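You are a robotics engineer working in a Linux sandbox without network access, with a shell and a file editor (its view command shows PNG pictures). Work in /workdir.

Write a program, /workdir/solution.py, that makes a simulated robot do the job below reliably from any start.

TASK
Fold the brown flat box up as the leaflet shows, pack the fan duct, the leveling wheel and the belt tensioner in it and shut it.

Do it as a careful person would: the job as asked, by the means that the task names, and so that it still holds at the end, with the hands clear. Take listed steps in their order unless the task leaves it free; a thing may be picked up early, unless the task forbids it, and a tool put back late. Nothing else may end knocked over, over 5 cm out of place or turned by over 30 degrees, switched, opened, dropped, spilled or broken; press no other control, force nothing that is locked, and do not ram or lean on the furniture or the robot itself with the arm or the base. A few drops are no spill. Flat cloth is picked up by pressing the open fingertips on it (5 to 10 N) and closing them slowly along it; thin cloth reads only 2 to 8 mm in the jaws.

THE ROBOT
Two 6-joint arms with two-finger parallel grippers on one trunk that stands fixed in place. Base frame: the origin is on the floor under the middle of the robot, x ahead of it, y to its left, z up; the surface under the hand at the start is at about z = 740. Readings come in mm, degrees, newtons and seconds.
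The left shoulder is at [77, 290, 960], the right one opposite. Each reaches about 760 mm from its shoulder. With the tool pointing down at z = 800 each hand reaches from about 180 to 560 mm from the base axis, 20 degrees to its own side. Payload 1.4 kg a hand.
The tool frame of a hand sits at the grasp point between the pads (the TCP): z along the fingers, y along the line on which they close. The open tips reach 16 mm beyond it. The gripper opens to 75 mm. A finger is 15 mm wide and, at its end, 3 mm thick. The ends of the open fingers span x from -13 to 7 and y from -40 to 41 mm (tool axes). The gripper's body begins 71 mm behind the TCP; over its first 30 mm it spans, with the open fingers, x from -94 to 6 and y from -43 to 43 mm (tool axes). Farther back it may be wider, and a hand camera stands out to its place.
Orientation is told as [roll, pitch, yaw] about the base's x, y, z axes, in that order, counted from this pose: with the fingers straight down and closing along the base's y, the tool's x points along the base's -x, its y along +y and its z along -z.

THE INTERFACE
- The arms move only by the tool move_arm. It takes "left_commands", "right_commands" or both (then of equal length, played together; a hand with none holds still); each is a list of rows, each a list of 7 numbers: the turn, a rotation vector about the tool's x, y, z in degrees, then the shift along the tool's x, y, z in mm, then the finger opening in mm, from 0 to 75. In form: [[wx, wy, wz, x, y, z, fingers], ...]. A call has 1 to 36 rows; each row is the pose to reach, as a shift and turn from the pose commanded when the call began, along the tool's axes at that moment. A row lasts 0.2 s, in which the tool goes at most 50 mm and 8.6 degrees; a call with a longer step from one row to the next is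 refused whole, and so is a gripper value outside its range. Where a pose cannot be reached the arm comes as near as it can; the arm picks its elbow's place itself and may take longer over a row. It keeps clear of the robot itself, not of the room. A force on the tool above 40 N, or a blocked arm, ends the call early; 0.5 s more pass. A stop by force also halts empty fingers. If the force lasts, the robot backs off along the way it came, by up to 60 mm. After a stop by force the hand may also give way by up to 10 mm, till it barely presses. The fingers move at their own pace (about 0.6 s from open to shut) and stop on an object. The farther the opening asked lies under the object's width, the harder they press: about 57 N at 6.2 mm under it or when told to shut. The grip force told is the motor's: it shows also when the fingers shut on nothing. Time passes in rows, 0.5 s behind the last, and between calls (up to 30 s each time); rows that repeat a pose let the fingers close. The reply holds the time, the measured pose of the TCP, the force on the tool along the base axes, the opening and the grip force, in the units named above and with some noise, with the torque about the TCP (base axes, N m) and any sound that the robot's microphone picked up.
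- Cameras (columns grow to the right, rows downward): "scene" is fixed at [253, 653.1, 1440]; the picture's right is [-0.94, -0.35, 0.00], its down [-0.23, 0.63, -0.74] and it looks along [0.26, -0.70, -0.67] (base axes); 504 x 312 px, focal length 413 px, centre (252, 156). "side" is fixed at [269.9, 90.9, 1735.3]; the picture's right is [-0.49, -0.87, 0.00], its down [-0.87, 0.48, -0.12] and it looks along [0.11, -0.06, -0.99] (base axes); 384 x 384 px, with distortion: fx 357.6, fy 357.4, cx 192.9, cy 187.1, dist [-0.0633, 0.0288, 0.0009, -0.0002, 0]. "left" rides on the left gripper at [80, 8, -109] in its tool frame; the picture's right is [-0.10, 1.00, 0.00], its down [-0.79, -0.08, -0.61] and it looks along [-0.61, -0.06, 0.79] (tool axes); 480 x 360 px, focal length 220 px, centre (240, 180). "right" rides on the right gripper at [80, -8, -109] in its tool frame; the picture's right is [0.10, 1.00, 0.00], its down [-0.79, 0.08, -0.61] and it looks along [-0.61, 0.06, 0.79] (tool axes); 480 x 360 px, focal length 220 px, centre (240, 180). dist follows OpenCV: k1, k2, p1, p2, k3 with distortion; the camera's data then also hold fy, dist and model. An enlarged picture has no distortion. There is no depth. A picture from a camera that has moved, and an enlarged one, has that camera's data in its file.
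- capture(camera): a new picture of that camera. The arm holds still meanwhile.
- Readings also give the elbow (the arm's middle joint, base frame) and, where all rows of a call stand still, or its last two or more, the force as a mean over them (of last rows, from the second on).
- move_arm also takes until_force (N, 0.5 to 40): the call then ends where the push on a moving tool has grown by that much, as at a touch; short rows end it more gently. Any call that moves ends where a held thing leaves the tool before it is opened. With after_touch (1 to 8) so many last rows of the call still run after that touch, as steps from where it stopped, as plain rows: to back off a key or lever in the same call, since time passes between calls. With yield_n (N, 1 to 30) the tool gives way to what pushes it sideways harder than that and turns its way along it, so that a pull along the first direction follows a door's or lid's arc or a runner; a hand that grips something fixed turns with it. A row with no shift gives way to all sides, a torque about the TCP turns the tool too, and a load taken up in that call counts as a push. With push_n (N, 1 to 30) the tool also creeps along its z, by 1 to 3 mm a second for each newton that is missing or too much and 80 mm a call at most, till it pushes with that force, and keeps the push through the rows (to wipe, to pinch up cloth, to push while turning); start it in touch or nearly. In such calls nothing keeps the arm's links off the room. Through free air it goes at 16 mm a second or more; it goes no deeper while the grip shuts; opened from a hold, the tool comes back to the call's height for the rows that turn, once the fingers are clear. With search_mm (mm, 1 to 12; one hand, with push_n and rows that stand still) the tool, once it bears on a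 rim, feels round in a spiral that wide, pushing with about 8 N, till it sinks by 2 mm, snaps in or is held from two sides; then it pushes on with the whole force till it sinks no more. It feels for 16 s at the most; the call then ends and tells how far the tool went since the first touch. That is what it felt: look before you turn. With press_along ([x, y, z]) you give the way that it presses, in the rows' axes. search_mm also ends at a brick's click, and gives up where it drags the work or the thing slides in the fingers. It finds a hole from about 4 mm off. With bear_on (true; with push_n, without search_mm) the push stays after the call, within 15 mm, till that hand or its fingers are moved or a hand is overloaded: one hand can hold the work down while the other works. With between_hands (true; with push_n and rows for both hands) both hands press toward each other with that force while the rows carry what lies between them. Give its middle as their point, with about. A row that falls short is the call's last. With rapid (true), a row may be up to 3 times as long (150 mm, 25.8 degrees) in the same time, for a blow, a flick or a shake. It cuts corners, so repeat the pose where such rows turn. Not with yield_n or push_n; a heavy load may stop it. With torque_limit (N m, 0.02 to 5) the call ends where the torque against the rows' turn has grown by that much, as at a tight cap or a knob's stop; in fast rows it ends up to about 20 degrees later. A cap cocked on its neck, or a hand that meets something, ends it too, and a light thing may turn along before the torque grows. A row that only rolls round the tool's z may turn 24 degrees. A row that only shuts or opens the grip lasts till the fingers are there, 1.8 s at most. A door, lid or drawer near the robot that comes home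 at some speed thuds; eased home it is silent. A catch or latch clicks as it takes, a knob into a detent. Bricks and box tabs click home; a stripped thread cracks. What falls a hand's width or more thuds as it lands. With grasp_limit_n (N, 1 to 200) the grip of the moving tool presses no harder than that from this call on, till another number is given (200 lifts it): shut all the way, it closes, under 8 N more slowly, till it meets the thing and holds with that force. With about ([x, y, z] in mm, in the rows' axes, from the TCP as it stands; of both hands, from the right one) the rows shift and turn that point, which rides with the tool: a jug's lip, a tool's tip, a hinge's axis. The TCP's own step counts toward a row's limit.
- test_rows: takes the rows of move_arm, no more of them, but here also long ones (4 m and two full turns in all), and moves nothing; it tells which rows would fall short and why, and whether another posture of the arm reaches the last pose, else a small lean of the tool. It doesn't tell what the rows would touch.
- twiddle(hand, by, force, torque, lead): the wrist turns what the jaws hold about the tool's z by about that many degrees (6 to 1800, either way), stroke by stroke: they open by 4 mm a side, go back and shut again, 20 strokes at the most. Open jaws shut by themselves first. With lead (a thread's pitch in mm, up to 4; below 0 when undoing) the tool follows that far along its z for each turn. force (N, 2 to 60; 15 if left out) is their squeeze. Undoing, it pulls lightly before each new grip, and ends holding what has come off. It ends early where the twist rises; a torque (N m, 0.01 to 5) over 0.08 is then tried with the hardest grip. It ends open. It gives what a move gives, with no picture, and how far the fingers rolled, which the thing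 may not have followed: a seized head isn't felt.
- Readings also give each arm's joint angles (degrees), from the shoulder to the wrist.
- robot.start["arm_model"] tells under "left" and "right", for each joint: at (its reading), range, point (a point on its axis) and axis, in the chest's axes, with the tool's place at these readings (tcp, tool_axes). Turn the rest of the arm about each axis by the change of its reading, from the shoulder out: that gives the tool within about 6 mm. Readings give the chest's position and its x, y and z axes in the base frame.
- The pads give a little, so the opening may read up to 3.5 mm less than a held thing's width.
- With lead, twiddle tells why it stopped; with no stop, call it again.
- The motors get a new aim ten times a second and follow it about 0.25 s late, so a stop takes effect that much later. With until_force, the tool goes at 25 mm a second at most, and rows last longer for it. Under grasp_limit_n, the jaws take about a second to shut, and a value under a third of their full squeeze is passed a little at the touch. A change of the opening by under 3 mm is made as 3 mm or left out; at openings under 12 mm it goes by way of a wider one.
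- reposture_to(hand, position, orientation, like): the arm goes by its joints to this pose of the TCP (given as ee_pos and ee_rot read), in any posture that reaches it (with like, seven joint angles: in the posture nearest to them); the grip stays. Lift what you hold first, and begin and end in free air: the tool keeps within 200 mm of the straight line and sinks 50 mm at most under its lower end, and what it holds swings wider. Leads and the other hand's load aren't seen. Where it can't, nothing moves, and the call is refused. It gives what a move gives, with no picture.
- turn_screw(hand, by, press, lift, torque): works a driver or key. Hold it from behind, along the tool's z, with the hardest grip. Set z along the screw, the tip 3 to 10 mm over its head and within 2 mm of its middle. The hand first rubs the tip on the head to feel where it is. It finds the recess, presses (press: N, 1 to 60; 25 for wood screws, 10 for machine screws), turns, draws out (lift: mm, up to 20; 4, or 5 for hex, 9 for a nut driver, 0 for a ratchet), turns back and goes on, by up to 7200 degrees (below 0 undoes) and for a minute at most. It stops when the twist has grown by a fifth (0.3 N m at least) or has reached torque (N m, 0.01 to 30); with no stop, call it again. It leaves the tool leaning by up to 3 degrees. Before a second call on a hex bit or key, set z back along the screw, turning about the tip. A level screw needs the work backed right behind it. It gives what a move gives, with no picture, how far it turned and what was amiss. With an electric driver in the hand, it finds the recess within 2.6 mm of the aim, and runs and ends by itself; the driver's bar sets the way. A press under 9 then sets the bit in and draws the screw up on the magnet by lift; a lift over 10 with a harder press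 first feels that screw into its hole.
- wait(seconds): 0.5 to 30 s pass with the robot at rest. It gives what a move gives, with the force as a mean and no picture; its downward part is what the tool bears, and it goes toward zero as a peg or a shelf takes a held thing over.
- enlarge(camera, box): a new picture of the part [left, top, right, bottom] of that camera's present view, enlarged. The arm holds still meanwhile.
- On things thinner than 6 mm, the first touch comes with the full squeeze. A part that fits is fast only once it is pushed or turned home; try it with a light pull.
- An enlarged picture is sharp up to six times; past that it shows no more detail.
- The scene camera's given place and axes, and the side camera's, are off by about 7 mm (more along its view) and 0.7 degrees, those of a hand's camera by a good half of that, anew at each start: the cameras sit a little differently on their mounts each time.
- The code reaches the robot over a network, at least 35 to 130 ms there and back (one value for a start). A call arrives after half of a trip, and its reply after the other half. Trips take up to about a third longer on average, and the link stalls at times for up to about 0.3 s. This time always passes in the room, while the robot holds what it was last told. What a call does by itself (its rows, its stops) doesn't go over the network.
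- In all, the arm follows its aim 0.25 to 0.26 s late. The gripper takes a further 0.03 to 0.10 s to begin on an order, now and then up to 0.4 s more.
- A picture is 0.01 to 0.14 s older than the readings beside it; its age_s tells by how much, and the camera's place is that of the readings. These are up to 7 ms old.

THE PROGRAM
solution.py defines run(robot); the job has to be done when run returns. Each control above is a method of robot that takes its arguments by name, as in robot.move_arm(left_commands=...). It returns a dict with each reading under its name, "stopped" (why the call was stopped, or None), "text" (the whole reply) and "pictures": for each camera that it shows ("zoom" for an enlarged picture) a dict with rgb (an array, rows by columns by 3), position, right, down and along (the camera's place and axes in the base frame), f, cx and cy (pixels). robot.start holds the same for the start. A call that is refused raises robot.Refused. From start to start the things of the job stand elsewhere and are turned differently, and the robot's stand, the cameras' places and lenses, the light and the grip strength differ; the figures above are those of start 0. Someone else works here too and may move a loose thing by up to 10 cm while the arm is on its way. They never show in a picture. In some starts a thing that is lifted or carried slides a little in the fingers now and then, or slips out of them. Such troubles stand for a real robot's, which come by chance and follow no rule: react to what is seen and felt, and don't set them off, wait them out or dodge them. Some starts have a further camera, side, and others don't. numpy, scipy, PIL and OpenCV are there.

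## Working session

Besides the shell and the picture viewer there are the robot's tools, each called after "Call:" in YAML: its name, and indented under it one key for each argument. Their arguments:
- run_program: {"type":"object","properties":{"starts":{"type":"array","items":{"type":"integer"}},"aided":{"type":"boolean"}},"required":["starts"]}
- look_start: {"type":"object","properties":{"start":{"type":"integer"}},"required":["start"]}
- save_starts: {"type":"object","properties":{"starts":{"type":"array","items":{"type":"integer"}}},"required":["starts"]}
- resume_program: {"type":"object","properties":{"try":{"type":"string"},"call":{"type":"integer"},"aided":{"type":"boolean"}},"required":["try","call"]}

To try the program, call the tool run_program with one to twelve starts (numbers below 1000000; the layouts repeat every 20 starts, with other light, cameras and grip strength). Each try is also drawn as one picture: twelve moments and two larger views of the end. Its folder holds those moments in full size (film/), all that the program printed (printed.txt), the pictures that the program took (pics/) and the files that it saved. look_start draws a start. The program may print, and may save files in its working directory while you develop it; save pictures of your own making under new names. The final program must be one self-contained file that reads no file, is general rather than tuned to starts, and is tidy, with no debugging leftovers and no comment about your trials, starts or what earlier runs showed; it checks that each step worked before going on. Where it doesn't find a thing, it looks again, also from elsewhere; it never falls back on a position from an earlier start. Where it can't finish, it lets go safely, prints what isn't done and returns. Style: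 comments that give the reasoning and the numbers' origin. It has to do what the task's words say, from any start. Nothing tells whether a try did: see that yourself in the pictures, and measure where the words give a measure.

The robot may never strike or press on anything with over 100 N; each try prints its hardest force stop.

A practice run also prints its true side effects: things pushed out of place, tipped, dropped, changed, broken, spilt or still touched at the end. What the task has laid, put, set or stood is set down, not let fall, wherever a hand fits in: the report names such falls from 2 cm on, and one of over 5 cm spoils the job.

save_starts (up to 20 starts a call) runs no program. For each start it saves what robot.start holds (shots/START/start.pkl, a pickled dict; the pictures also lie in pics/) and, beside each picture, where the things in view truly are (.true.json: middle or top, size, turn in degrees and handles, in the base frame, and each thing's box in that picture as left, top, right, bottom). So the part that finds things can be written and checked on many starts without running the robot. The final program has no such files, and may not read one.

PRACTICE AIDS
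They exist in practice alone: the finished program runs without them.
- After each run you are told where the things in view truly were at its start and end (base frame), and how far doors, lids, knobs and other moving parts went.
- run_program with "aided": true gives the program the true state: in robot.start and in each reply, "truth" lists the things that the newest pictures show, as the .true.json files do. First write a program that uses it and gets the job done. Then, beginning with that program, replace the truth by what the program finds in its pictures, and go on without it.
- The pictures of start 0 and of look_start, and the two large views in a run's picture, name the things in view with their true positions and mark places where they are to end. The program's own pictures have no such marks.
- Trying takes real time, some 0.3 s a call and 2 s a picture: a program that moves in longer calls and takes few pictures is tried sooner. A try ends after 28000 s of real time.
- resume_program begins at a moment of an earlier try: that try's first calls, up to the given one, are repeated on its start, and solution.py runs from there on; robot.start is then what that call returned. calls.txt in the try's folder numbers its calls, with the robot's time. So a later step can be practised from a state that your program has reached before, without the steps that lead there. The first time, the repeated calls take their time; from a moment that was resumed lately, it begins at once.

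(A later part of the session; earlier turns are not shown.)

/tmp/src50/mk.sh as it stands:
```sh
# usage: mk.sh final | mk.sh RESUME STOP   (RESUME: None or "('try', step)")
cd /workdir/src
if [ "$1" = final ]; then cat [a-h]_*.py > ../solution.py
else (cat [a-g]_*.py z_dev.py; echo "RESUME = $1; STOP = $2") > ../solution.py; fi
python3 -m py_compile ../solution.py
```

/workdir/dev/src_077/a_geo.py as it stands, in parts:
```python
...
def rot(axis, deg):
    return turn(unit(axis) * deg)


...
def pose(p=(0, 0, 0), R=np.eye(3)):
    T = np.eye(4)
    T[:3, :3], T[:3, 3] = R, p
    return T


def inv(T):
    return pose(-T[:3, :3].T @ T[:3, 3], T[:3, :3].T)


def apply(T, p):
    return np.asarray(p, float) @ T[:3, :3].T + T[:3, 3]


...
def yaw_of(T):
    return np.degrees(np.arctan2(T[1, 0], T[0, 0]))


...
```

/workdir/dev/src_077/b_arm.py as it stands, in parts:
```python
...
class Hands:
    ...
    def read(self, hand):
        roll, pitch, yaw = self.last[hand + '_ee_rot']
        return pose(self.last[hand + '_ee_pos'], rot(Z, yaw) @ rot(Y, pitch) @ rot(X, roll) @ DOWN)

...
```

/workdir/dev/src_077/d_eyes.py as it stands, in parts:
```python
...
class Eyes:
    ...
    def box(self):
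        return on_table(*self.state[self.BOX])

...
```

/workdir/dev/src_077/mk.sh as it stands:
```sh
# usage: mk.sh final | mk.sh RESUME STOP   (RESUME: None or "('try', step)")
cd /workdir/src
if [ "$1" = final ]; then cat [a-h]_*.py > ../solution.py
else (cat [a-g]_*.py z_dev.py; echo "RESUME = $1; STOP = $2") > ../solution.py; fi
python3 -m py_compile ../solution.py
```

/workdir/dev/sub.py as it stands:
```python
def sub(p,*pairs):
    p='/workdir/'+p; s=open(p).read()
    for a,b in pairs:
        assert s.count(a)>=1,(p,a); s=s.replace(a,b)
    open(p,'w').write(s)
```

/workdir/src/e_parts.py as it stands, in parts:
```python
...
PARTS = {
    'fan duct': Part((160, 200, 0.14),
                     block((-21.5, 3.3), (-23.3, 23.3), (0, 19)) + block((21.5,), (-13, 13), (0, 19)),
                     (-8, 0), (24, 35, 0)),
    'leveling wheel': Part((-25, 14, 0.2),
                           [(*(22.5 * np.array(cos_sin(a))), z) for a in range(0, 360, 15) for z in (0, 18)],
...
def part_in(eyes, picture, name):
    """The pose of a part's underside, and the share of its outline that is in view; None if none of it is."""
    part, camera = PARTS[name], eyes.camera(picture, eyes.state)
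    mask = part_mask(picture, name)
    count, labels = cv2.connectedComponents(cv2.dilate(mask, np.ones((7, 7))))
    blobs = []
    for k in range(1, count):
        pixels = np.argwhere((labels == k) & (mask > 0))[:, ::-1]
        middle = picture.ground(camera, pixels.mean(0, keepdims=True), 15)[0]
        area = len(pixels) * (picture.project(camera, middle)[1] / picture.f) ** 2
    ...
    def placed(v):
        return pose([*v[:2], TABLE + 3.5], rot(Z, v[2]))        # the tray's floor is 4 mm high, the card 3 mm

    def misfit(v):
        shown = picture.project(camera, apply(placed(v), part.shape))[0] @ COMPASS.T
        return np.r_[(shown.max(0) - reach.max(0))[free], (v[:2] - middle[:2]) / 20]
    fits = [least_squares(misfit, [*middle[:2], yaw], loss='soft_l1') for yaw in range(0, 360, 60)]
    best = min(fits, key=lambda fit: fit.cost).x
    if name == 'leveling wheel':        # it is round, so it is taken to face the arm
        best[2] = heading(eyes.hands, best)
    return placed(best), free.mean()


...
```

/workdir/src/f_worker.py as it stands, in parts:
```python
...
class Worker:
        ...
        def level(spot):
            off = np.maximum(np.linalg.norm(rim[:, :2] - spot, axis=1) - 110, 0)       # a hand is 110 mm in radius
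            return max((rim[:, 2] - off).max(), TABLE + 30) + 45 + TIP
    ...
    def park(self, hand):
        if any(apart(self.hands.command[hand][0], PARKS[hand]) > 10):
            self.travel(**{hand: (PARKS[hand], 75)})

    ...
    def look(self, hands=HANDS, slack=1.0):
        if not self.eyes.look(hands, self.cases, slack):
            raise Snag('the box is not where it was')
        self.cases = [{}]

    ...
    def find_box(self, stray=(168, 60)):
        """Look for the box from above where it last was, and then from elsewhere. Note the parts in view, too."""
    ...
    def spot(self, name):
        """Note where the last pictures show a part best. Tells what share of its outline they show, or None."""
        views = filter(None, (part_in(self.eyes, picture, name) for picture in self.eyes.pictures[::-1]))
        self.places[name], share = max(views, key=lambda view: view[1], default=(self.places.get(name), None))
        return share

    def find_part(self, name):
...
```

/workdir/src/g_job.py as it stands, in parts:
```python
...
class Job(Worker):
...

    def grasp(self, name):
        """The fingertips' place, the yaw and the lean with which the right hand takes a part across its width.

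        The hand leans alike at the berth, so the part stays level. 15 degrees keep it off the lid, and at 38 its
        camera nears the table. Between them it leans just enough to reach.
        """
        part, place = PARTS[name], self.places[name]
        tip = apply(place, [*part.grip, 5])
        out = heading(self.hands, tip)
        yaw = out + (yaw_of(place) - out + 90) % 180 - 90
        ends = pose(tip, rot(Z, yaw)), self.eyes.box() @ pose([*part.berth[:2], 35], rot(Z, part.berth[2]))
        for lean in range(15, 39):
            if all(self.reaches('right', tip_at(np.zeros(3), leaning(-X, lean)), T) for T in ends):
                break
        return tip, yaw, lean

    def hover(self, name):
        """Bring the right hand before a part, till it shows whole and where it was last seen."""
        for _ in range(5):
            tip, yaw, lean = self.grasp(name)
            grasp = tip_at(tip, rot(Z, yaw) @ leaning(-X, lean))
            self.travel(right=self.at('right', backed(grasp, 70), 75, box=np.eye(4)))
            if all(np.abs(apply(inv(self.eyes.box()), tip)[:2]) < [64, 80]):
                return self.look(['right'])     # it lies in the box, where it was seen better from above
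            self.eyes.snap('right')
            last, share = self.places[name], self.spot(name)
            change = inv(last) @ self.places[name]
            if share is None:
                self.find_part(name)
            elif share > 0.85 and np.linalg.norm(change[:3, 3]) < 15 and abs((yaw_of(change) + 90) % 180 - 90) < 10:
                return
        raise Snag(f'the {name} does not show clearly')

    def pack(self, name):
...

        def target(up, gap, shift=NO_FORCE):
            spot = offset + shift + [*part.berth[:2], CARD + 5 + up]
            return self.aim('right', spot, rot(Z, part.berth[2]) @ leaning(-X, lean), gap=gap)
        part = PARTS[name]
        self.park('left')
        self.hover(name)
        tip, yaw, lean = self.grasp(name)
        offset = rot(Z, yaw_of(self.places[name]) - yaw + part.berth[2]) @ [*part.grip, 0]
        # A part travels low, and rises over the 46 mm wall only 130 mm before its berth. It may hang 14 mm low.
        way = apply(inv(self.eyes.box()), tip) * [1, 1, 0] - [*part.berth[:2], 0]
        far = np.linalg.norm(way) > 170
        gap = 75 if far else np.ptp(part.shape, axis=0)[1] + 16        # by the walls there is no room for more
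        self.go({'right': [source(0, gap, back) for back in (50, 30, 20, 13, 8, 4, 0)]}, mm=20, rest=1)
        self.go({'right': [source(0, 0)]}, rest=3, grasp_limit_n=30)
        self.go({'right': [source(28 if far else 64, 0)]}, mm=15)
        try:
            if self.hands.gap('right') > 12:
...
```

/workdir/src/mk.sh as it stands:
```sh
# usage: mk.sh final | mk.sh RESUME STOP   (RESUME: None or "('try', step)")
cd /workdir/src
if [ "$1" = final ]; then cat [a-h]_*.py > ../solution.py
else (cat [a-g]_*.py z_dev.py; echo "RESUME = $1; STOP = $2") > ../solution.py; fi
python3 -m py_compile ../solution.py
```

```bash
cd /workdir; cut -c1-200 runs/078_start62/dev.txt | grep -vE "let_go|find_box" | sed 's/dev_go:[0-9]*<//' | head -110
```

```text
== 15 pack the fan duct (call 244)
245 480 pack:1577  L(297 -14 220) g75 F(-1 4 -2) 
246 482 pack:1578  R(-229 3 73) g75 F(3 -9 -0) 
247     PART r fan duct (461 -70 744 30) true(458 -70 753 29) inbox(-228 -20 4) share 1.00
248 484 pack:1585  R(-229 -11 10) g75 F(0 -2 -0) 
249 487 pack:1586  R(-230 -13 10) g47 F(1 -1 1) | duct(460 -71 754 29 0)
250 488 pack:1587  R(-230 -11 31) g47 F(-1 -1 -1) | duct(458 -73 774 29 1)
251 492 pack:1590  R(-45 44 73) g47 F(3 -7 -0) | duct(337 88 811 107 1)
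DROP at (-38, 45)
252 496 pack:1590  R(-45 44 72) g0 F(-1 1 0) | duct(338 88 752 107 0)
253 498 pack:1590  R(17 33 76) g0 F(2 -4 2) 
PRINT pack the fan duct: the fan duct is not in the fingers
259     LOOK lr  [sc 410 n 384 sh 0.97 su 8] at(373 139 109) err(3 -4 1) 0.2s
259     PART r fan duct (340 90 744 69) true(338 88 752 107) inbox(-36 47 4) share 0.54
259     PART l fan duct (343 88 744 103) true(338 88 752 107) inbox(-38 44 4) share 0.46
259     PART r leveling wheel (534 -38 744 29) true(532 -38 753 23) inbox(-219 -96 4) share 0.08
259     PART l leveling wheel None
259     PART r belt tensioner None
259     PART l belt tensioner (620 -6 744 -162) true(605 -7 753 15) inbox(-216 -188 4) share 0.46
260 512 pack:1577  L(298 -13 222) g75 F(-0 -3 0) 
261 516 pack:1578  R(-61 67 76) g75 F(-0 1 1) 
262     LOOK r  [sc 115 n 111 sh 0.99 su 3] at(372 141 109) err(5 -4 1) 0.1s
263 518 pack:1585  R(-43 50 45) g63 F(-4 4 14) | box(377 148 108 0) duct(344 101 752 106 0)
264 522 pack:1586  R(-31 33 50) g0 F(-2 3 11) | box(383 178 117 0) LS 92 LBE 87 duct(355 125 752 116 0)
265 524 pack:1587  R(-45 54 68) g0 F(0 -1 -0) | box(380 164 113 0) duct(349 113 752 112 0)
PRINT pack the fan duct: the fan duct is not in the fingers
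271     LOOK lr  [sc 392 n 369 sh 0.97 su 15] at(382 168 113) err(3 -3 0) 0.2s
271     PART r fan duct (348 114 744 56) true(349 113 752 112) inbox(-36 52 4) share 0.46
271     PART l fan duct (354 114 744 109) true(349 113 752 112) inbox(-39 47 4) share 0.50
271     PART r leveling wheel (533 -38 744 29) true(532 -38 753 23) inbox(-249 -57 4) share 0.08
271     PART l leveling wheel None
271     PART r belt tensioner None
271     PART l belt tensioner (622 -4 744 30) true(605 -7 753 15) inbox(-253 -152 4) share 0.42
273 537 move_box:1107  L(-19 -80 77) g40 F(-2 -1 0) 
274     LOOK l  [sc 142 n 133 sh 0.93 su 0] at(382 168 113) err(3 -3 0) 0.1s
275 539 move_box:1107  L(-20 -80 21) g2 F(-1 -1 1) 
276 541 move_box:1107  L(-53 -57 22) g2 F(2 1 1) | box(371 135 108 0) duct(335 87 753 107 0)
277 543 move_box:1108  L(-19 -82 83) g30 F(-4 -3 -0) 
278     LOOK l  [sc 144 n 137 sh 0.94 su 0] at(372 137 108) err(2 -2 -0) 0.1s
279 546 pack:1577  L(300 -11 222) g75 F(0 -4 1) 
280 551 pack:1578  R(-48 25 76) g75 F(-5 10 0) 
281     LOOK r  [sc 111 n 106 sh 0.86 su 2] at(372 139 108) err(4 -2 0) 0.1s
282 553 pack:1585  R(-29 23 24) g63 F(-3 3 5) | duct(336 89 752 107 0)
283 557 pack:1586  R(-23 22 25) g0 F(-2 1 5) | duct(342 94 752 106 0)
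284 559 pack:1587  R(-27 26 69) g0 F(1 -2 -2) 
PRINT pack the fan duct: the fan duct is not in the fingers
290     LOOK lr  [sc 405 n 382 sh 0.96 su 4] at(373 139 108) err(3 -3 -0) 0.2s
290     PART r fan duct (343 97 744 72) true(342 94 752 106) inbox(-31 41 4) share 0.54
290     PART l fan duct (346 96 744 101) true(342 94 752 106) inbox(-33 38 4) share 0.83
290     PART r leveling wheel (533 -56 744 27) true(532 -38 753 23) inbox(-235 -93 4) share 0.00
290     PART l leveling wheel None
290     PART r belt tensioner None
290     PART l belt tensioner (617 -5 744 14) true(605 -7 753 15) inbox(-213 -188 4) share 0.46
291 573 pack:1577  L(298 -11 221) g75 F(-1 -1 1) 
292 578 pack:1578  R(-62 42 77) g75 F(2 -7 0) 
293     LOOK r  [sc 120 n 116 sh 0.87 su 2] at(372 140 108) err(5 -3 0) 0.1s
294 581 pack:1585  R(-40 27 46) g63 F(-2 4 11) | box(380 150 109 0) duct(352 108 752 108 0)
295 585 pack:1586  R(-34 24 24) g0 F(-0 1 3) | box(373 148 109 0) BW 30 duct(346 107 752 108 0)
296 587 pack:1587  R(-44 41 68) g0 F(-0 -1 -1) | box(369 136 105 0) duct(338 96 752 102 0)
PRINT pack the fan duct: the fan duct is not in the fingers
302     LOOK lr  [sc 430 n 396 sh 0.97 su 5] at(371 140 105) err(3 -3 -0) WT 84/91 IW 94/88 0.1s
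302     PART r fan duct (340 99 744 72) true(338 96 752 102) inbox(-31 41 4) share 0.54
302     PART l fan duct (343 99 744 99) true(338 96 752 102) inbox(-32 38 4) share 0.79
302     PART r leveling wheel (533 -37 744 29) true(532 -38 753 23) inbox(-213 -110 4) share 0.12
302     PART l leveling wheel None
302     PART r belt tensioner None
302     PART l belt tensioner (616 -5 744 -162) true(605 -7 753 15) inbox(-203 -199 4) share 0.54
303 601 pack:1577  L(298 5 222) g75 F(-0 -1 -0) 
304 606 pack:1578  R(-64 42 76) g75 F(-5 8 -0) 
305     LOOK r  [sc 135 n 128 sh 0.91 su 1] at(371 141 105) err(4 -3 0) WT 84/91 IW 94/88 0.1s
306 608 pack:1585  R(-40 29 46) g62 F(-4 5 11) | box(378 150 106 0) duct(348 110 752 103 0)
307 612 pack:1586  R(-31 22 29) g0 F(-1 -0 4) | box(372 152 104 0) WT 92 IW 87 duct(342 112 752 102 0)
308 614 pack:1587  R(-43 39 68) g0 F(-0 0 -2) | box(368 137 101 0) duct(337 100 752 100 0)
PRINT pack the fan duct: the fan duct is not in the fingers
314     LOOK lr  [sc 449 n 407 sh 0.98 su 4] at(370 141 102) err(4 -2 1) WT 84/92 IW 94/87 0.2s
314     PART r fan duct (338 102 744 82) true(337 100 752 100) inbox(-32 39 4) share 0.58
314     PART l fan duct (341 101 744 93) true(337 100 752 100) inbox(-34 36 4) share 0.79
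314     PART r leveling wheel (529 -37 744 29) true(532 -38 753 23) inbox(-207 -120 4) share 0.12
314     PART l leveling wheel None
314     PART r belt tensioner None
314     PART l belt tensioner (618 -5 744 27) true(605 -7 753 15) inbox(-194 -214 4) share 0.42
315 628 pack:1577  L(298 21 220) g75 F(-1 2 -2) 
316 631 pack:1578  R(-63 40 76) g75 F(-6 8 -1) 
317     LOOK r  [sc 124 n 113 sh 0.95 su 1] at(369 142 102) err(5 -2 1) WT 84/92 IW 94/87 0.1s
318 634 pack:1585  R(-38 24 46) g63 F(-4 4 12) | box(378 153 102 0) duct(347 114 752 101 0)
319 638 pack:1586  R(-30 19 25) g0 F(2 -4 3) | box(367 152 102 0) duct(336 114 752 101 0)
320 640 pack:1587  R(-46 37 68) g0 F(-0 -1 -1) | box(361 136 97 0) duct(327 101 752 96 0)
PRINT pack the fan duct: the fan duct is not in the fingers
326     LOOK lr  [sc 460 n 419 sh 0.98 su 5] at(363 140 98) err(4 -2 1) WT 84/94 IW 94/85 0.2s
326     PART r fan duct (329 104 744 82) true(327 101 752 96) inbox(-31 38 4) share 0.58
326     PART l fan duct (331 102 744 93) true(327 101 752 96) inbox(-33 37 4) share 0.75
326     PART r leveling wheel (530 -37 744 29) true(532 -38 753 23) inbox(-198 -142 4) share 0.12
326     PART l leveling wheel None
326     PART r belt tensioner None
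326     PART l belt tensioner (617 -6 744 -162) true(605 -7 753 15) inbox(-179 -233 4) share 0.46
328 653 move_box:1107  L(-20 -80 77) g40 F(3 4 0) 
329     LOOK l  [sc 140 n 130 sh 0.98 su 0] at(363 140 98) err(4 -2 1) WT 84/94 IW 94/85 0.1s
330 656 move_box:1107  L(-20 -82 22) g2 F(-1 -1 1) | box(362 137 98 0) duct(329 101 752 97 0)
331 658 move_box:1107  L(-12 -90 22) g2 F(1 1 1) | box(368 131 107 0) duct(341 91 753 106 0)
332 660 move_box:1108  L(-19 -79 80) g30 F(2 2 -1) 
333     LOOK l  [sc 141 n 136 sh 0.94 su 0] at(370 135 107) err(3 -3 0) WT 84/94 IW 94/85 0.1s
334 663 pack:1577  L(305 -11 220) g75 F(0 -4 2) 
335 666 pack:1578  R(-48 54 77) g75 F(-3 6 -0) 
336     LOOK r  [sc 146 n 138 sh 0.87 su 2] at(370 136 107) err(5 -3 0) WT 84/94 IW 94/85 0.1s
337 669 pack:1585  R(-28 44 23) g63 F(-2 4 5) | box(377 142 107 0) duct(349 102 752 106 0)
338 673 pack:1586  R(-21 40 25) g2 F(-1 1 2) | box(418 138 91 2) duct(363 110 753 90 2)
339 674 pack:1587  R(-32 52 65) g2 F(-5 5 -2) | box(407 124 91 3) duct(353 96 792 90 3)
PRINT pack the fan duct: the fan duct is not in the fingers
345     LOOK lr  [sc 455 n 420 sh 0.96 su 36] at(408 129 92) err(5 -2 0) WT 84/94 IW 94/85 0.2s
345     PART r fan duct (353 100 744 60) true(353 96 752 91) inbox(-27 56 4) share 0.46
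```

```bash
cd /workdir; python3 - <<'E'
exec(open('dev/sub.py').read())
sub('src/e_parts.py',
("""The pose of a part's underside, and the share of its outline that is in view; None if none of it is.""",
 """The pose of a part's underside, the share of its outline that shows, and its pixel count; or None."""),
("return placed(best), free.mean()","return placed(best), free.mean(), len(pixels)"))
sub('src/f_worker.py',
("""        views = filter(None, (part_in(self.eyes, picture, name) for picture in self.eyes.pictures[::-1]))
        self.places[name], share = max(views, key=lambda view: view[1], default=(self.places.get(name), None))
        return share
""","""        views = list(filter(None, (part_in(self.eyes, picture, name) for picture in self.eyes.pictures)))
        if not views:
            return None
        self.places[name], share, _ = max(views, key=lambda view: view[1] * view[2])
        return share
"""))
sub('src/g_job.py',
("""    def grasp(self, name):""","""    def within_walls(self, point):
        return all(np.abs(apply(inv(self.eyes.box()), point)[:2]) < [64, 80])

    def grasp(self, name):"""),
("""        The hand leans alike at the berth, so the part stays level. 15 degrees keep it off the lid, and at 38 its
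        camera nears the table. Between them it leans just enough to reach.
""","""        The hand leans alike at the berth, so the part stays level. 15 degrees keep it off the back ears, and at 38
        its camera nears the table. Between them it leans just enough to reach. But it stands upright for a part
        that has slipped into the box, which may lie right behind the front wall.
"""),
("for lean in range(15, 39):","for lean in range(0 if self.within_walls(tip) else 15, 39):"),
("""            if all(np.abs(apply(inv(self.eyes.box()), tip)[:2]) < [64, 80]):
                return self.look(['right'])     # it lies in the box, where it was seen better from above
""","""            if self.within_walls(tip):      # there it was seen better from above
                return self.look(['right'])
"""))
E
sh src/mk.sh "('075_start62', 15)" 18; awk 'length>120' src/[a-h]_*.py
```

```text
(no output)
```

Call:
resume_program:
  try: "075_start62"
  call: 244
  aided: true

```text
start 62: the program ran to its end; ended at 757 s after 112 calls; force stops 0; side effects: spare duct was dropped, not set down; fan duct was let fall 5 cm into its place; picture: runs/079_start62/film.png
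truly, at the start (base frame, mm): brown flat box middle [417.0, 220.0, 741.0], turned -79.0 degrees; fan duct middle [458.0, -70.0, 753.0], turned -61.0 degrees; brown flat box inside top [419.0, 220.0, 743.0], turned -79.0 degrees; leveling wheel middle [532.0, -38.0, 753.0], turned -67.0 degrees; belt tensioner middle [605.0, -7.0, 753.0], turned -75.0 degrees; folded green t-shirt middle [380.0, -528.0, 750.0], turned -1.0 degrees; brown flat box inner wall middle [282.0, 193.0, 741.0], turned to 0.0 degrees (shut 90.0, open 0.0); brown flat box wall top middle [306.0, 198.0, 741.0], turned to -0.0 degrees (shut 90.0, open 0.0); brown flat box front wall middle [331.0, 202.0, 741.0], turned to -0.0 degrees (shut 90.0, open 0.0); brown flat box right front ear middle [349.0, 101.0, 741.0], turned to -0.0 degrees (shut 90.0, open 0.0); brown flat box left front ear middle [308.0, 303.0, 741.0], turned to -0.0 degrees (shut 90.0, open 0.0); brown flat box right side middle [437.0, 118.0, 741.0], turned to 0.0 degrees (shut 90.0, open 0.0); brown flat box left side middle [397.0, 321.0, 741.0], turned to 0.0 degrees (shut 90.0, open 0.0); brown flat box back wall middle [504.0, 237.0, 741.0], turned to -0.0 degrees (shut 90.0, open 0.0); brown flat box right back ear middle [523.0, 136.0, 741.0], turned to 0.0 degrees (shut 90.0, open 0.0); brown flat box left back ear middle [483.0, 338.0, 741.0], turned to 0.0 degrees (shut 90.0, open 0.0)
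truly, at the end (base frame, mm): brown flat box middle [369.0, 137.0, 741.0], turned 18.0 degrees; fan duct middle [349.0, 104.0, 752.0], turned 14.0 degrees; brown flat box inside top [369.0, 138.0, 743.0], turned 18.0 degrees; leveling wheel middle [532.0, -38.0, 753.0], turned -67.0 degrees; belt tensioner middle [605.0, -7.0, 753.0], turned -75.0 degrees; brown flat box lid flap middle [303.0, 338.0, 838.0], turned to 64.9 degrees (shut 90.0, open 0.0); brown flat box right lid wing middle [394.0, 306.0, 807.0], turned to 90.8 degrees (shut 90.0, open 0.0); brown flat box lid middle [319.0, 287.0, 792.0], turned to -1.3 degrees (shut 90.0, open 0.0); brown flat box left lid wing middle [249.0, 258.0, 807.0], turned to 93.9 degrees (shut 90.0, open 0.0); brown flat box wall top middle [389.0, 76.0, 784.0], turned to 93.6 degrees (shut 90.0, open 0.0); brown flat box front wall middle [390.0, 73.0, 763.0], turned to 89.3 degrees (shut 90.0, open 0.0); brown flat box back wall middle [342.0, 218.0, 752.0], turned to 29.3 degrees (shut 90.0, open 0.0); brown flat box inner wall middle [388.0, 80.0, 763.0], turned to 85.4 degrees (shut 90.0, open 0.0); spares tray middle [532.0, -38.0, 744.0], turned -67.0 degrees; brown flat box right back ear middle [403.0, 216.0, 763.0], turned to 85.2 degrees (shut 90.0, open 0.0); brown flat box left back ear middle [295.0, 180.0, 762.0], turned to 86.8 degrees (shut 90.0, open 0.0)
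truly, parts that move: brown flat box inner wall turns from 90 (shut) to 0 (open) degrees: 0 at the start, 0 to 90.4 on the way, 85.4 at the end; brown flat box wall top turns from 90 (shut) to 0 (open) degrees: -0 at the start, -0 to 93.8 on the way, 93.6 at the end; brown flat box front wall turns from 90 (shut) to 0 (open) degrees: -0 at the start, -0 to 90.7 on the way, 89.3 at the end; brown flat box right front ear turns from 90 (shut) to 0 (open) degrees: -0 at the start, -0 to 89.5 on the way, 89.5 at the end; brown flat box left front ear turns from 90 (shut) to 0 (open) degrees: -0 at the start, -0 to 89.5 on the way, 89.5 at the end; brown flat box right side turns from 90 (shut) to 0 (open) degrees: 0 at the start, 0 to 90.1 on the way, 90 at the end; brown flat box left side turns from 90 (shut) to 0 (open) degrees: 0 at the start, 0 to 91.5 on the way, 91.5 at the end; brown flat box back wall turns from 90 (shut) to 0 (open) degrees: -0 at the start, -0 to 32.3 on the way, 29.3 at the end
pack the fan duct: the fan duct is not in the fingers
pack the fan duct: the fan duct is not in the fingers
pack the fan duct: the fan duct is not in the fingers
pack the fan duct: the fan duct is not in the fingers
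pack the fan duct: the fan duct is not in the fingers
pack the fan duct: the fan duct is not in the fingers
pack the fan duct: the fan duct is not in the fingers
pack the fan duct: the fan duct is not in the fingers
Not done: could not pack the fan duct.
```

```bash
cd /workdir; cut -c1-170 runs/079_start62/dev.txt | grep -vE "let_go|find_box|None|LOOK" | sed 's/dev_go:[0-9]*<//' | head -100
```

```text
== 15 pack the fan duct (call 244)
245 480 pack:1583  L(297 -14 220) g75 F(-1 4 -2) 
246 482 pack:1584  R(-229 3 73) g75 F(3 -9 -0) 
247     PART r fan duct (461 -70 744 30) true(458 -70 753 29) inbox(-228 -20 4) share 1.00
248 484 pack:1591  R(-229 -11 9) g75 F(-1 2 -0) 
249 487 pack:1592  R(-229 -12 9) g47 F(0 0 1) | duct(460 -71 754 29 0)
250 488 pack:1593  R(-230 -11 31) g47 F(-1 -0 -1) | duct(459 -72 775 29 0)
251 491 pack:1596  R(-46 44 74) g47 F(-0 2 0) | duct(337 89 814 107 1)
DROP at (-38, 45)
252 496 pack:1596  R(-45 44 72) g0 F(0 -0 -0) | duct(337 89 752 107 0)
253 498 pack:1596  R(16 33 76) g0 F(4 -6 2) 
PRINT pack the fan duct: the fan duct is not in the fingers
259     PART l fan duct (343 89 744 103) true(337 89 752 107) inbox(-38 44 4) share 0.50
259     PART r fan duct (339 91 744 69) true(337 89 752 107) inbox(-35 47 4) share 0.54
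259     PART r leveling wheel (533 -37 744 29) true(532 -38 753 23) inbox(-218 -96 4) share 0.08
259     PART l belt tensioner (618 -6 744 15) true(605 -7 753 15) inbox(-216 -186 4) share 0.46
260 512 pack:1583  L(297 -13 222) g75 F(-1 2 -2) 
261 520 pack:1584  R(-67 46 76) g75 F(-3 7 -0) 
263 526 pack:1591  R(-56 45 47) g63 F(-5 4 14) 
264 529 pack:1592  R(-38 31 29) g0 F(-0 -1 4) | box(378 149 111 0) WT 92 IW 88 BW 30 duct(344 99 752 111 0)
265 531 pack:1593  R(-47 47 69) g0 F(-0 -1 -1) | box(377 140 110 0) duct(343 91 752 110 0)
PRINT pack the fan duct: the fan duct is not in the fingers
271     PART l fan duct (347 91 744 105) true(343 91 752 110) inbox(-38 48 4) share 0.54
271     PART r fan duct (342 93 744 56) true(343 91 752 110) inbox(-35 51 4) share 0.42
271     PART r leveling wheel (533 -56 744 27) true(532 -38 753 23) inbox(-242 -75 4) share 0.00
271     PART l belt tensioner (616 -4 744 19) true(605 -7 753 15) inbox(-223 -170 4) share 0.54
272 545 pack:1583  L(295 -16 222) g75 F(-1 -4 2) 
273 553 pack:1584  R(-70 52 77) g75 F(-4 6 -1) 
275 558 pack:1591  R(-51 43 46) g63 F(-4 4 14) | box(380 148 110 0) duct(346 100 752 110 0)
276 562 pack:1592  R(-36 37 48) g0 F(-2 3 10) | box(394 175 116 0) LS 91 duct(360 120 752 116 0)
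277 564 pack:1593  R(-47 49 67) g0 F(-2 3 -1) | box(393 172 115 0) duct(359 117 752 115 0)
PRINT pack the fan duct: the fan duct is not in the fingers
283     PART l fan duct (365 117 744 118) true(359 117 752 115) inbox(-39 51 4) share 0.62
283     PART r fan duct (360 117 744 58) true(359 117 752 115) inbox(-37 56 4) share 0.42
283     PART l leveling wheel (523 -48 744 29) true(532 -38 753 23) inbox(-257 -19 4) share 0.00
283     PART r leveling wheel (529 -38 744 29) true(532 -38 753 23) inbox(-250 -30 4) share 0.12
283     PART l belt tensioner (615 -7 744 -162) true(605 -7 753 15) inbox(-259 -121 4) share 0.42
285 579 move_box:1109  L(-21 -81 76) g40 F(4 4 1) 
287 581 move_box:1109  L(-22 -82 21) g2 F(-2 -0 0) | box(394 172 115 0)
288 583 move_box:1109  L(-57 -41 21) g2 F(-1 -2 1) | box(372 136 108 0) duct(331 86 753 108 0)
289 585 move_box:1110  L(-17 -82 82) g30 F(-5 -5 -0) 
291 588 pack:1583  L(297 -13 220) g75 F(-0 -4 1) 
292 594 pack:1584  R(-49 9 77) g75 F(-6 12 -0) 
294 600 pack:1591  R(-31 11 25) g63 F(-3 3 5) 
295 604 pack:1592  R(-29 12 14) g0 F(0 -1 1) | duct(342 97 752 108 0)
296 605 pack:1593  R(-31 14 67) g0 F(5 -10 -0) | duct(340 95 752 106 0)
PRINT pack the fan duct: the fan duct is not in the fingers
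302     PART l fan duct (344 97 744 93) true(340 95 752 106) inbox(-32 42 4) share 0.75
302     PART r fan duct (341 98 744 72) true(340 95 752 106) inbox(-30 44 4) share 0.54
302     PART r leveling wheel (531 -38 744 29) true(532 -38 753 23) inbox(-219 -93 4) share 0.08
302     PART l belt tensioner (617 -5 744 19) true(605 -7 753 15) inbox(-215 -185 4) share 0.46
303 620 pack:1583  L(298 -10 221) g75 F(-1 2 -2) 
304 626 pack:1584  R(-63 49 77) g75 F(-5 6 -1) 
306 632 pack:1591  R(-44 39 47) g63 F(-5 5 14) | box(377 146 108 0) duct(345 105 752 106 0)
307 635 pack:1592  R(-29 24 32) g0 F(-0 -0 3) | box(375 158 110 0) LBE 87 duct(344 112 752 108 0)
308 637 pack:1593  R(-43 44 68) g0 F(-4 7 -1) | box(372 144 108 0) duct(341 102 752 107 0)
PRINT pack the fan duct: the fan duct is not in the fingers
314     PART l fan duct (346 103 744 103) true(341 102 752 107) inbox(-33 41 4) share 0.79
314     PART r fan duct (343 104 744 72) true(341 102 752 107) inbox(-31 44 4) share 0.54
314     PART r leveling wheel (531 -38 744 29) true(532 -38 753 23) inbox(-226 -88 4) share 0.08
314     PART l belt tensioner (618 -6 744 21) true(605 -7 753 15) inbox(-224 -181 4) share 0.42
315 651 pack:1583  L(291 -11 221) g75 F(1 -3 1) 
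316 658 pack:1584  R(-67 45 75) g75 F(-3 5 0) 
318 663 pack:1591  R(-38 26 47) g63 F(-5 4 11) | box(381 167 111 0) duct(352 122 752 110 0)
319 667 pack:1592  R(-34 29 26) g0 F(-1 3 4) | box(373 161 116 0) WT 94 IW 85 duct(347 116 752 114 0)
320 669 pack:1593  R(-44 42 67) g0 F(-4 7 0) | box(371 150 113 0) duct(342 107 752 110 0)
PRINT pack the fan duct: the fan duct is not in the fingers
326     PART l fan duct (348 109 744 106) true(342 107 752 110) inbox(-32 41 4) share 0.75
326     PART r fan duct (343 109 744 96) true(342 107 752 110) inbox(-30 45 4) share 0.50
326     PART l leveling wheel (521 -47 744 29) true(532 -38 753 23) inbox(-244 -56 4) share 0.00
326     PART r leveling wheel (532 -38 744 29) true(532 -38 753 23) inbox(-240 -70 4) share 0.08
326     PART l belt tensioner (617 -6 744 -165) true(605 -7 753 15) inbox(-244 -161 4) share 0.42
327 683 pack:1583  L(283 -29 223) g75 F(-1 -1 -1) 
328 690 pack:1584  R(-69 47 74) g75 F(-4 8 -0) 
330 698 pack:1591  R(-39 26 47) g63 F(-4 4 11) | box(380 173 115 0) duct(353 128 752 112 0)
331 701 pack:1592  R(-31 23 33) g0 F(-2 3 3) | box(372 172 120 0) duct(349 126 752 116 0)
332 703 pack:1593  R(-41 43 70) g0 F(1 -1 -1) | box(372 164 118 0) duct(348 120 752 115 0)
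PRINT pack the fan duct: the fan duct is not in the fingers
338     PART l fan duct (354 121 744 107) true(348 120 752 115) inbox(-30 40 4) share 0.83
338     PART r fan duct (350 121 744 106) true(348 120 752 115) inbox(-29 44 4) share 0.46
338     PART l leveling wheel (528 -49 744 28) true(532 -38 753 23) inbox(-263 -31 4) share 0.00
338     PART r leveling wheel (534 -39 744 29) true(532 -38 753 23) inbox(-257 -41 4) share 0.12
338     PART l belt tensioner (617 -5 744 19) true(605 -7 753 15) inbox(-268 -130 4) share 0.29
340 717 move_box:1109  L(-19 -80 77) g40 F(2 2 2) 
342 720 move_box:1109  L(-21 -81 24) g2 F(1 1 1) | box(372 164 119 0)
343 722 move_box:1109  L(-60 -58 24) g2 F(2 0 0) | box(369 137 108 0) duct(338 97 752 105 0)
344 724 move_box:1110  L(-19 -81 81) g30 F(0 1 -1) 
346 727 pack:1583  L(297 -15 221) g75 F(0 -3 2) 
347 734 pack:1584  R(-42 22 77) g75 F(1 -1 0) 
349 739 pack:1591  R(-26 23 24) g63 F(-5 5 5) 
350 743 pack:1592  R(-19 19 25) g0 F(1 -1 5) | duct(350 105 752 104 0)
351 745 pack:1593  R(-25 24 68) g0 F(6 -9 -1) 
PRINT pack the fan duct: the fan duct is not in the fingers
PRINT Not done: could not pack the fan duct.
354 750 park:922  L(296 -17 220) g75 F(-1 -1 2) 
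355 754 park:922  R(-278 131 190) g75 F(1 -3 1) 
356 757   
END {'IW': 85, 'WT': 94, 'FW': 89, 'RFE': 90, 'LFE': 90, 'RS': 90, 'LS': 92, 'BW': 29, 'RBE': 85, 'LBE': 87, 'LW': 94, 'RW': 91, 'LID': -1, 'LF': 65}
```

```bash
cd /workdir; python3 - <<'E'
exec(open('dev/sub.py').read())
sub('src/g_job.py',
("""    def within_walls(self, point):
        return all(np.abs(apply(inv(self.eyes.box()), point)[:2]) < [64, 80])
""","""    def within_walls(self, name):
        return all(np.abs((inv(self.eyes.box()) @ self.places[name])[:2, 3]) < [64, 80])
"""),
("""        The hand leans alike at the berth, so the part stays level. 15 degrees keep it off the back ears, and at 38
        its camera nears the table. Between them it leans just enough to reach. But it stands upright for a part
        that has slipped into the box, which may lie right behind the front wall.
""","""        The hand leans alike at the berth, so the part stays level. 15 degrees keep it off the back ears, and at 38
        its camera nears the table. Between them it leans just enough to reach.
"""),
("""        part, place = PARTS[name], self.places[name]
        tip = apply(place, [*part.grip, 5])
""","""        part, place, box = PARTS[name], self.places[name], self.eyes.box()
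        tip = apply(place, [*part.grip, 5])
        if self.within_walls(name):     # leaning fingers clear the front wall from x = -33 on
            tip += box[:3, 0] * max(-33 - apply(inv(box), tip)[0], 0)
"""),
("self.eyes.box() @ pose([*part.berth[:2], 35]","box @ pose([*part.berth[:2], 35]"),
("for lean in range(0 if self.within_walls(tip) else 15, 39):","for lean in range(15, 39):"),
("""        for _ in range(5):
            tip, yaw, lean = self.grasp(name)
""","""        for _ in range(5):
            if self.within_walls(name):     # it has slipped in there, and shows whole only from above
                self.find_box()
                self.park('left')
            tip, yaw, lean = self.grasp(name)
"""),
("""            if self.within_walls(tip):      # there it was seen better from above
""","""            if self.within_walls(name):
"""),
("""        offset = rot(Z, yaw_of(self.places[name]) - yaw + part.berth[2]) @ [*part.grip, 0]
""","""        offset = rot(Z, part.berth[2] - yaw) @ (tip - self.places[name][:3, 3]) * [1, 1, 0]
"""))
E
sh src/mk.sh "('075_start62', 15)" 18; awk 'length>120' src/[a-h]_*.py
```

```text
(no output)
```

Call:
resume_program:
  try: "075_start62"
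  call: 244
  aided: true

```text
start 62: the program ran to its end; ended at 696 s after 101 calls; force stops 0; side effects: spare wheel was dropped, not set down; leveling wheel was let fall 5 cm into its place; picture: runs/080_start62/film.png
truly, at the start (base frame, mm): brown flat box middle [417.0, 220.0, 741.0], turned -79.0 degrees; fan duct middle [458.0, -70.0, 753.0], turned -61.0 degrees; brown flat box inside top [419.0, 220.0, 743.0], turned -79.0 degrees; leveling wheel middle [532.0, -38.0, 753.0], turned -67.0 degrees; belt tensioner middle [605.0, -7.0, 753.0], turned -75.0 degrees; folded green t-shirt middle [380.0, -528.0, 750.0], turned -1.0 degrees; brown flat box inner wall middle [282.0, 193.0, 741.0], turned to 0.0 degrees (shut 90.0, open 0.0); brown flat box wall top middle [306.0, 198.0, 741.0], turned to -0.0 degrees (shut 90.0, open 0.0); brown flat box front wall middle [331.0, 202.0, 741.0], turned to -0.0 degrees (shut 90.0, open 0.0); brown flat box right front ear middle [349.0, 101.0, 741.0], turned to -0.0 degrees (shut 90.0, open 0.0); brown flat box left front ear middle [308.0, 303.0, 741.0], turned to -0.0 degrees (shut 90.0, open 0.0); brown flat box right side middle [437.0, 118.0, 741.0], turned to 0.0 degrees (shut 90.0, open 0.0); brown flat box left side middle [397.0, 321.0, 741.0], turned to 0.0 degrees (shut 90.0, open 0.0); brown flat box back wall middle [504.0, 237.0, 741.0], turned to -0.0 degrees (shut 90.0, open 0.0); brown flat box right back ear middle [523.0, 136.0, 741.0], turned to 0.0 degrees (shut 90.0, open 0.0); brown flat box left back ear middle [483.0, 338.0, 741.0], turned to 0.0 degrees (shut 90.0, open 0.0)
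truly, at the end (base frame, mm): brown flat box middle [367.0, 130.0, 741.0], turned 16.0 degrees; brown flat box inside top [367.0, 132.0, 743.0], turned 16.0 degrees; leveling wheel middle [379.0, 165.0, 752.0], turned -159.0 degrees; belt tensioner middle [372.0, 116.0, 752.0], turned 16.0 degrees; brown flat box wall top middle [384.0, 69.0, 785.0], turned to 90.3 degrees (shut 90.0, open 0.0); brown flat box front wall middle [385.0, 66.0, 763.0], turned to 89.3 degrees (shut 90.0, open 0.0); brown flat box inner wall middle [383.0, 73.0, 763.0], turned to 88.8 degrees (shut 90.0, open 0.0); spares tray middle [532.0, -38.0, 744.0], turned -67.0 degrees; brown flat box back wall middle [349.0, 195.0, 763.0], turned to 87.3 degrees (shut 90.0, open 0.0); brown flat box right back ear middle [405.0, 207.0, 763.0], turned to 89.4 degrees (shut 90.0, open 0.0); brown flat box left back ear middle [295.0, 176.0, 763.0], turned to 89.3 degrees (shut 90.0, open 0.0); brown flat box left side middle [289.0, 108.0, 763.0], turned to 89.8 degrees (shut 90.0, open 0.0); brown flat box left lid wing middle [292.0, 114.0, 765.0], turned to 93.1 degrees (shut 90.0, open 0.0); brown flat box lid middle [365.0, 137.0, 781.0], turned to 95.8 degrees (shut 90.0, open 0.0); brown flat box right side middle [446.0, 153.0, 763.0], turned to 89.9 degrees (shut 90.0, open 0.0); folded green t-shirt middle [380.0, -528.0, 750.0], turned -1.0 degrees
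truly, parts that move: brown flat box inner wall turns from 90 (shut) to 0 (open) degrees: 0 at the start, 0 to 90.4 on the way, 88.8 at the end; brown flat box wall top turns from 90 (shut) to 0 (open) degrees: -0 at the start, -0 to 90.3 on the way, 90.3 at the end; brown flat box front wall turns from 90 (shut) to 0 (open) degrees: -0 at the start, -0 to 89.4 on the way, 89.3 at the end; brown flat box right front ear turns from 90 (shut) to 0 (open) degrees: -0 at the start, -0 to 89.5 on the way, 89.5 at the end; brown flat box left front ear turns from 90 (shut) to 0 (open) degrees: -0 at the start, -0 to 89.6 on the way, 89.5 at the end; brown flat box right side turns from 90 (shut) to 0 (open) degrees: 0 at the start, 0 to 89.9 on the way, 89.9 at the end; brown flat box left side turns from 90 (shut) to 0 (open) degrees: 0 at the start, 0 to 89.8 on the way, 89.8 at the end; brown flat box back wall turns from 90 (shut) to 0 (open) degrees: -0 at the start, -0 to 87.3 on the way, 87.3 at the end
pack the fan duct: the fan duct is not in the fingers
pack the leveling wheel: the leveling wheel is not in the fingers
pack the belt tensioner: the belt tensioner is not in the fingers
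```

```bash
cd /workdir; cut -c1-150 runs/080_start62/dev.txt | grep -vE "let_go|find_box|None|LOOK|park|share 0.[0-3]" | sed 's/dev_go:[0-9]*<//' | head -100
```

```text
== 15 pack the fan duct (call 244)
245 480 pack:1587  L(297 -14 220) g75 F(-1 4 -2) 
246 482 pack:1588  R(-227 4 72) g75 F(2 -9 -0) 
247     PART r fan duct (461 -70 744 30) true(458 -70 753 29) inbox(-228 -20 4) share 1.00
248 484 pack:1595  R(-229 -11 9) g75 F(-0 1 -0) 
249 487 pack:1596  R(-230 -12 9) g47 F(0 2 1) | duct(460 -72 754 29 0)
250 488 pack:1597  R(-230 -11 31) g47 F(-0 -4 -2) | duct(458 -72 774 29 1)
251 492 pack:1600  R(-45 44 73) g47 F(-3 5 0) | duct(337 88 813 107 1)
DROP at (-38, 45)
252 496 pack:1600  R(-45 44 72) g0 F(-0 -1 0) | duct(337 88 752 107 0)
253 498 pack:1600  R(17 33 76) g0 F(2 -3 2) 
PRINT pack the fan duct: the fan duct is not in the fingers
259     PART l fan duct (342 88 744 103) true(337 88 752 107) inbox(-38 44 4) share 0.46
259     PART r fan duct (339 89 744 69) true(337 88 752 107) inbox(-36 47 4) share 0.54
259     PART l belt tensioner (617 -7 744 -167) true(605 -7 753 15) inbox(-215 -186 4) share 0.50
260 512 pack:1587  L(297 -13 223) g75 F(-0 -2 0) 
261 515 pack:1588  L(17 37 227) g75 F(2 2 -1) 
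263     PART l fan duct (342 89 744 103) true(337 88 752 107) inbox(-38 44 4) share 0.50
263     PART r fan duct (338 91 744 69) true(337 88 752 107) inbox(-35 47 4) share 0.54
263     PART l belt tensioner (618 -5 744 20) true(605 -7 753 15) inbox(-215 -187 4) share 0.50
264 519 pack:1588  L(298 -15 223) g75 F(1 -3 0) 
265 524 pack:1588  R(-56 45 78) g75 F(1 -1 0) 
267 526 pack:1595  R(-33 43 12) g63 F(4 -5 -0) | box(366 131 106 0) duct(333 86 752 105 0)
268 528 pack:1596  R(-34 44 10) g48 F(0 -2 1) | duct(338 88 752 107 0)
269 530 pack:1597  R(-35 45 68) g48 F(1 -1 -1) | box(367 131 106 0) duct(337 87 810 107 1)
270 532 pack:1600  R(30 36 74) g48 F(0 -1 1) | duct(325 150 813 112 1)
273 535 pack:1605  R(30 36 10) g48 F(0 1 1) | duct(324 148 753 110 0)
274 538 pack:1615  R(29 36 90) g75 F(-5 8 -1) 
276     PART l fan duct (327 154 744 123) true(324 148 752 110) inbox(27 37 4) share 0.92
276     PART r fan duct (327 158 744 111) true(324 148 752 110) inbox(32 36 4) share 1.00
== 16 pack the leveling wheel (call 276)
277 542 pack:1588  R(-222 -81 69) g75 F(2 -6 -1) 
278     PART r leveling wheel (531 -39 744 29) true(532 -38 753 23) inbox(-217 -102 4) share 1.00
279 546 pack:1595  R(-215 -107 11) g75 F(-1 1 0) 
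280 548 pack:1596  R(-214 -109 11) g45 F(0 -1 1) 
281 549 pack:1597  R(-215 -105 33) g45 F(-1 8 0) | wheel(530 -41 775 23 1)
282 552 pack:1600  R(15 -64 74) g45 F(-6 9 -1) | wheel(422 164 811 70 5)
DROP at (10, -62)
283 557 pack:1600  R(15 -65 72) g0 F(-0 1 0) | wheel(378 165 752 -68 180)
284 558 pack:1600  R(24 -36 69) g0 F(-2 3 -0) 
PRINT pack the leveling wheel: the leveling wheel is not in the fingers
290     PART l fan duct (327 153 744 113) true(324 148 752 110) inbox(29 34 4) share 1.00
290     PART r fan duct (332 156 744 5) true(324 148 752 110) inbox(30 29 4) share 0.46
290     PART l leveling wheel (382 170 744 56) true(378 165 752 -68) inbox(30 -23 4) share 1.00
290     PART r leveling wheel (383 172 744 56) true(378 165 752 -68) inbox(32 -24 4) share 0.67
290     PART l belt tensioner (613 -4 744 -175) true(605 -7 753 15) inbox(-204 -194 4) share 0.50
== 17 pack the belt tensioner (call 290)
291 571 pack:1587  L(303 -8 221) g75 F(0 -0 -0) 
292 575 pack:1588  R(-197 -150 65) g75 F(-3 11 1) 
293     PART r belt tensioner (611 -1 744 -166) true(605 -7 753 15) inbox(-200 -192 4) share 1.00
294 579 pack:1595  R(-200 -192 11) g75 F(1 1 2) 
295 581 pack:1596  R(-200 -191 9) g55 F(0 3 0) 
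296 582 pack:1597  R(-202 -189 30) g55 F(3 -13 -2) | tensioner(603 -8 774 14 1)
297 587 pack:1600  R(-39 6 62) g55 F(-1 2 -2) | tensioner(368 88 801 106 4)
DROP at (-35, 0)
298 592 pack:1600  R(-37 0 70) g0 F(1 -0 -0) | tensioner(373 92 752 106 0)
299 593 pack:1600  R(-22 -1 75) g0 F(-0 2 0) 
PRINT pack the belt tensioner: the belt tensioner is not in the fingers
305     PART l fan duct (328 154 744 111) true(324 148 752 110) inbox(29 34 4) share 1.00
305     PART r fan duct (332 156 744 5) true(324 148 752 110) inbox(31 29 4) share 0.46
305     PART l leveling wheel (383 170 744 56) true(378 165 752 -68) inbox(30 -23 4) share 1.00
305     PART r leveling wheel (383 173 744 56) true(378 165 752 -68) inbox(32 -24 4) share 0.67
305     PART l belt tensioner (377 96 744 107) true(373 92 752 106) inbox(-40 3 4) share 0.71
305     PART r belt tensioner (369 101 744 139) true(373 92 752 106) inbox(-33 10 4) share 0.71
306 607 pack:1587  L(303 -8 222) g75 F(1 -5 2) 
307 610 pack:1588  L(18 37 228) g75 F(1 1 -2) 
309     PART l fan duct (328 154 744 112) true(324 148 752 110) inbox(29 34 4) share 1.00
309     PART r fan duct (332 157 744 5) true(324 148 752 110) inbox(31 29 4) share 0.46
309     PART l leveling wheel (383 171 744 56) true(378 165 752 -68) inbox(30 -23 4) share 1.00
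309     PART r leveling wheel (383 173 744 56) true(378 165 752 -68) inbox(32 -24 4) share 0.67
309     PART l belt tensioner (378 96 744 107) true(373 92 752 106) inbox(-41 3 4) share 0.79
309     PART r belt tensioner (369 102 744 138) true(373 92 752 106) inbox(-32 9 4) share 0.75
310 614 pack:1588  L(303 -9 220) g75 F(-0 -0 1) 
311 619 pack:1588  R(-54 2 77) g75 F(-5 10 -0) 
313 621 pack:1595  R(-34 2 11) g70 F(-1 2 0) 
314 623 pack:1596  R(-33 2 10) g55 F(-0 1 1) | tensioner(376 93 752 107 0)
315 625 pack:1597  R(-35 3 69) g55 F(0 -1 -1) | tensioner(374 93 811 107 0)
316 626 pack:1600  R(-11 -1 77) g55 F(1 -1 1) | tensioner(371 116 818 106 2)
319 629 pack:1605  R(-11 -0 11) g55 F(-0 0 0) | tensioner(371 116 754 106 0)
320 632 pack:1615  R(-14 0 87) g75 F(-5 7 -1) | tensioner(371 116 752 106 0)
322     PART l belt tensioner (376 113 744 -115) true(371 116 752 106) inbox(-25 1 4) share 1.00
322     PART r belt tensioner (373 127 744 110) true(371 116 752 106) inbox(-11 -1 4) share 1.00
== 18 shut the lid (call 322)
323 638 shut:1644  R(-59 2 85) g54 F(0 1 -1) 
325 642 shut:1646  R(-61 2 45) g54 F(-1 2 16) 
327 644 shut:1654  L(234 -50 131) g0 F(1 0 2) 
329 651 shut:1663  L(-18 -51 92) g0 F(3 2 3) | LID 63 RBE 90
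330 655 shut:1665  R(-57 1 48) g54 F(-0 1 17) | LF 104 LID 60
331 659 shut:1668  L(-23 -52 67) g0 F(4 0 6) | box(367 130 106 0) LID 83
332 660 shut:1676  L(-23 -52 67) g0 F(4 1 8) 
333 663 shut:1680  R(-104 0 84) g54 F(1 2 -1) | LID 88 LF 90 BW 87
334 666 shut:1683  L(-29 -51 45) g0 F(1 -0 6) | LID 96 LF 84
335 669 shut:1683  L(-28 -51 42) g0 F(-0 -1 12) 
336 673 shut:1684  L(-28 -51 42) g0 F(1 -2 12) R(-104 -0 85) g54 F(-0 -1 -1) 
337 678 shut:1685  L(-20 -48 95) g0 F(-1 -1 -0) 
338 679 shut:1686  L(-19 -49 166) g0 F(-0 1 -2) 
339 682 shut:1688  R(-272 116 194) g75 F(1 -5 1) 
340 685 shut:1689  L(1 110 140) g75 F(2 2 -1) | LBE 89
341 689 shut:1690  
345 696   
```

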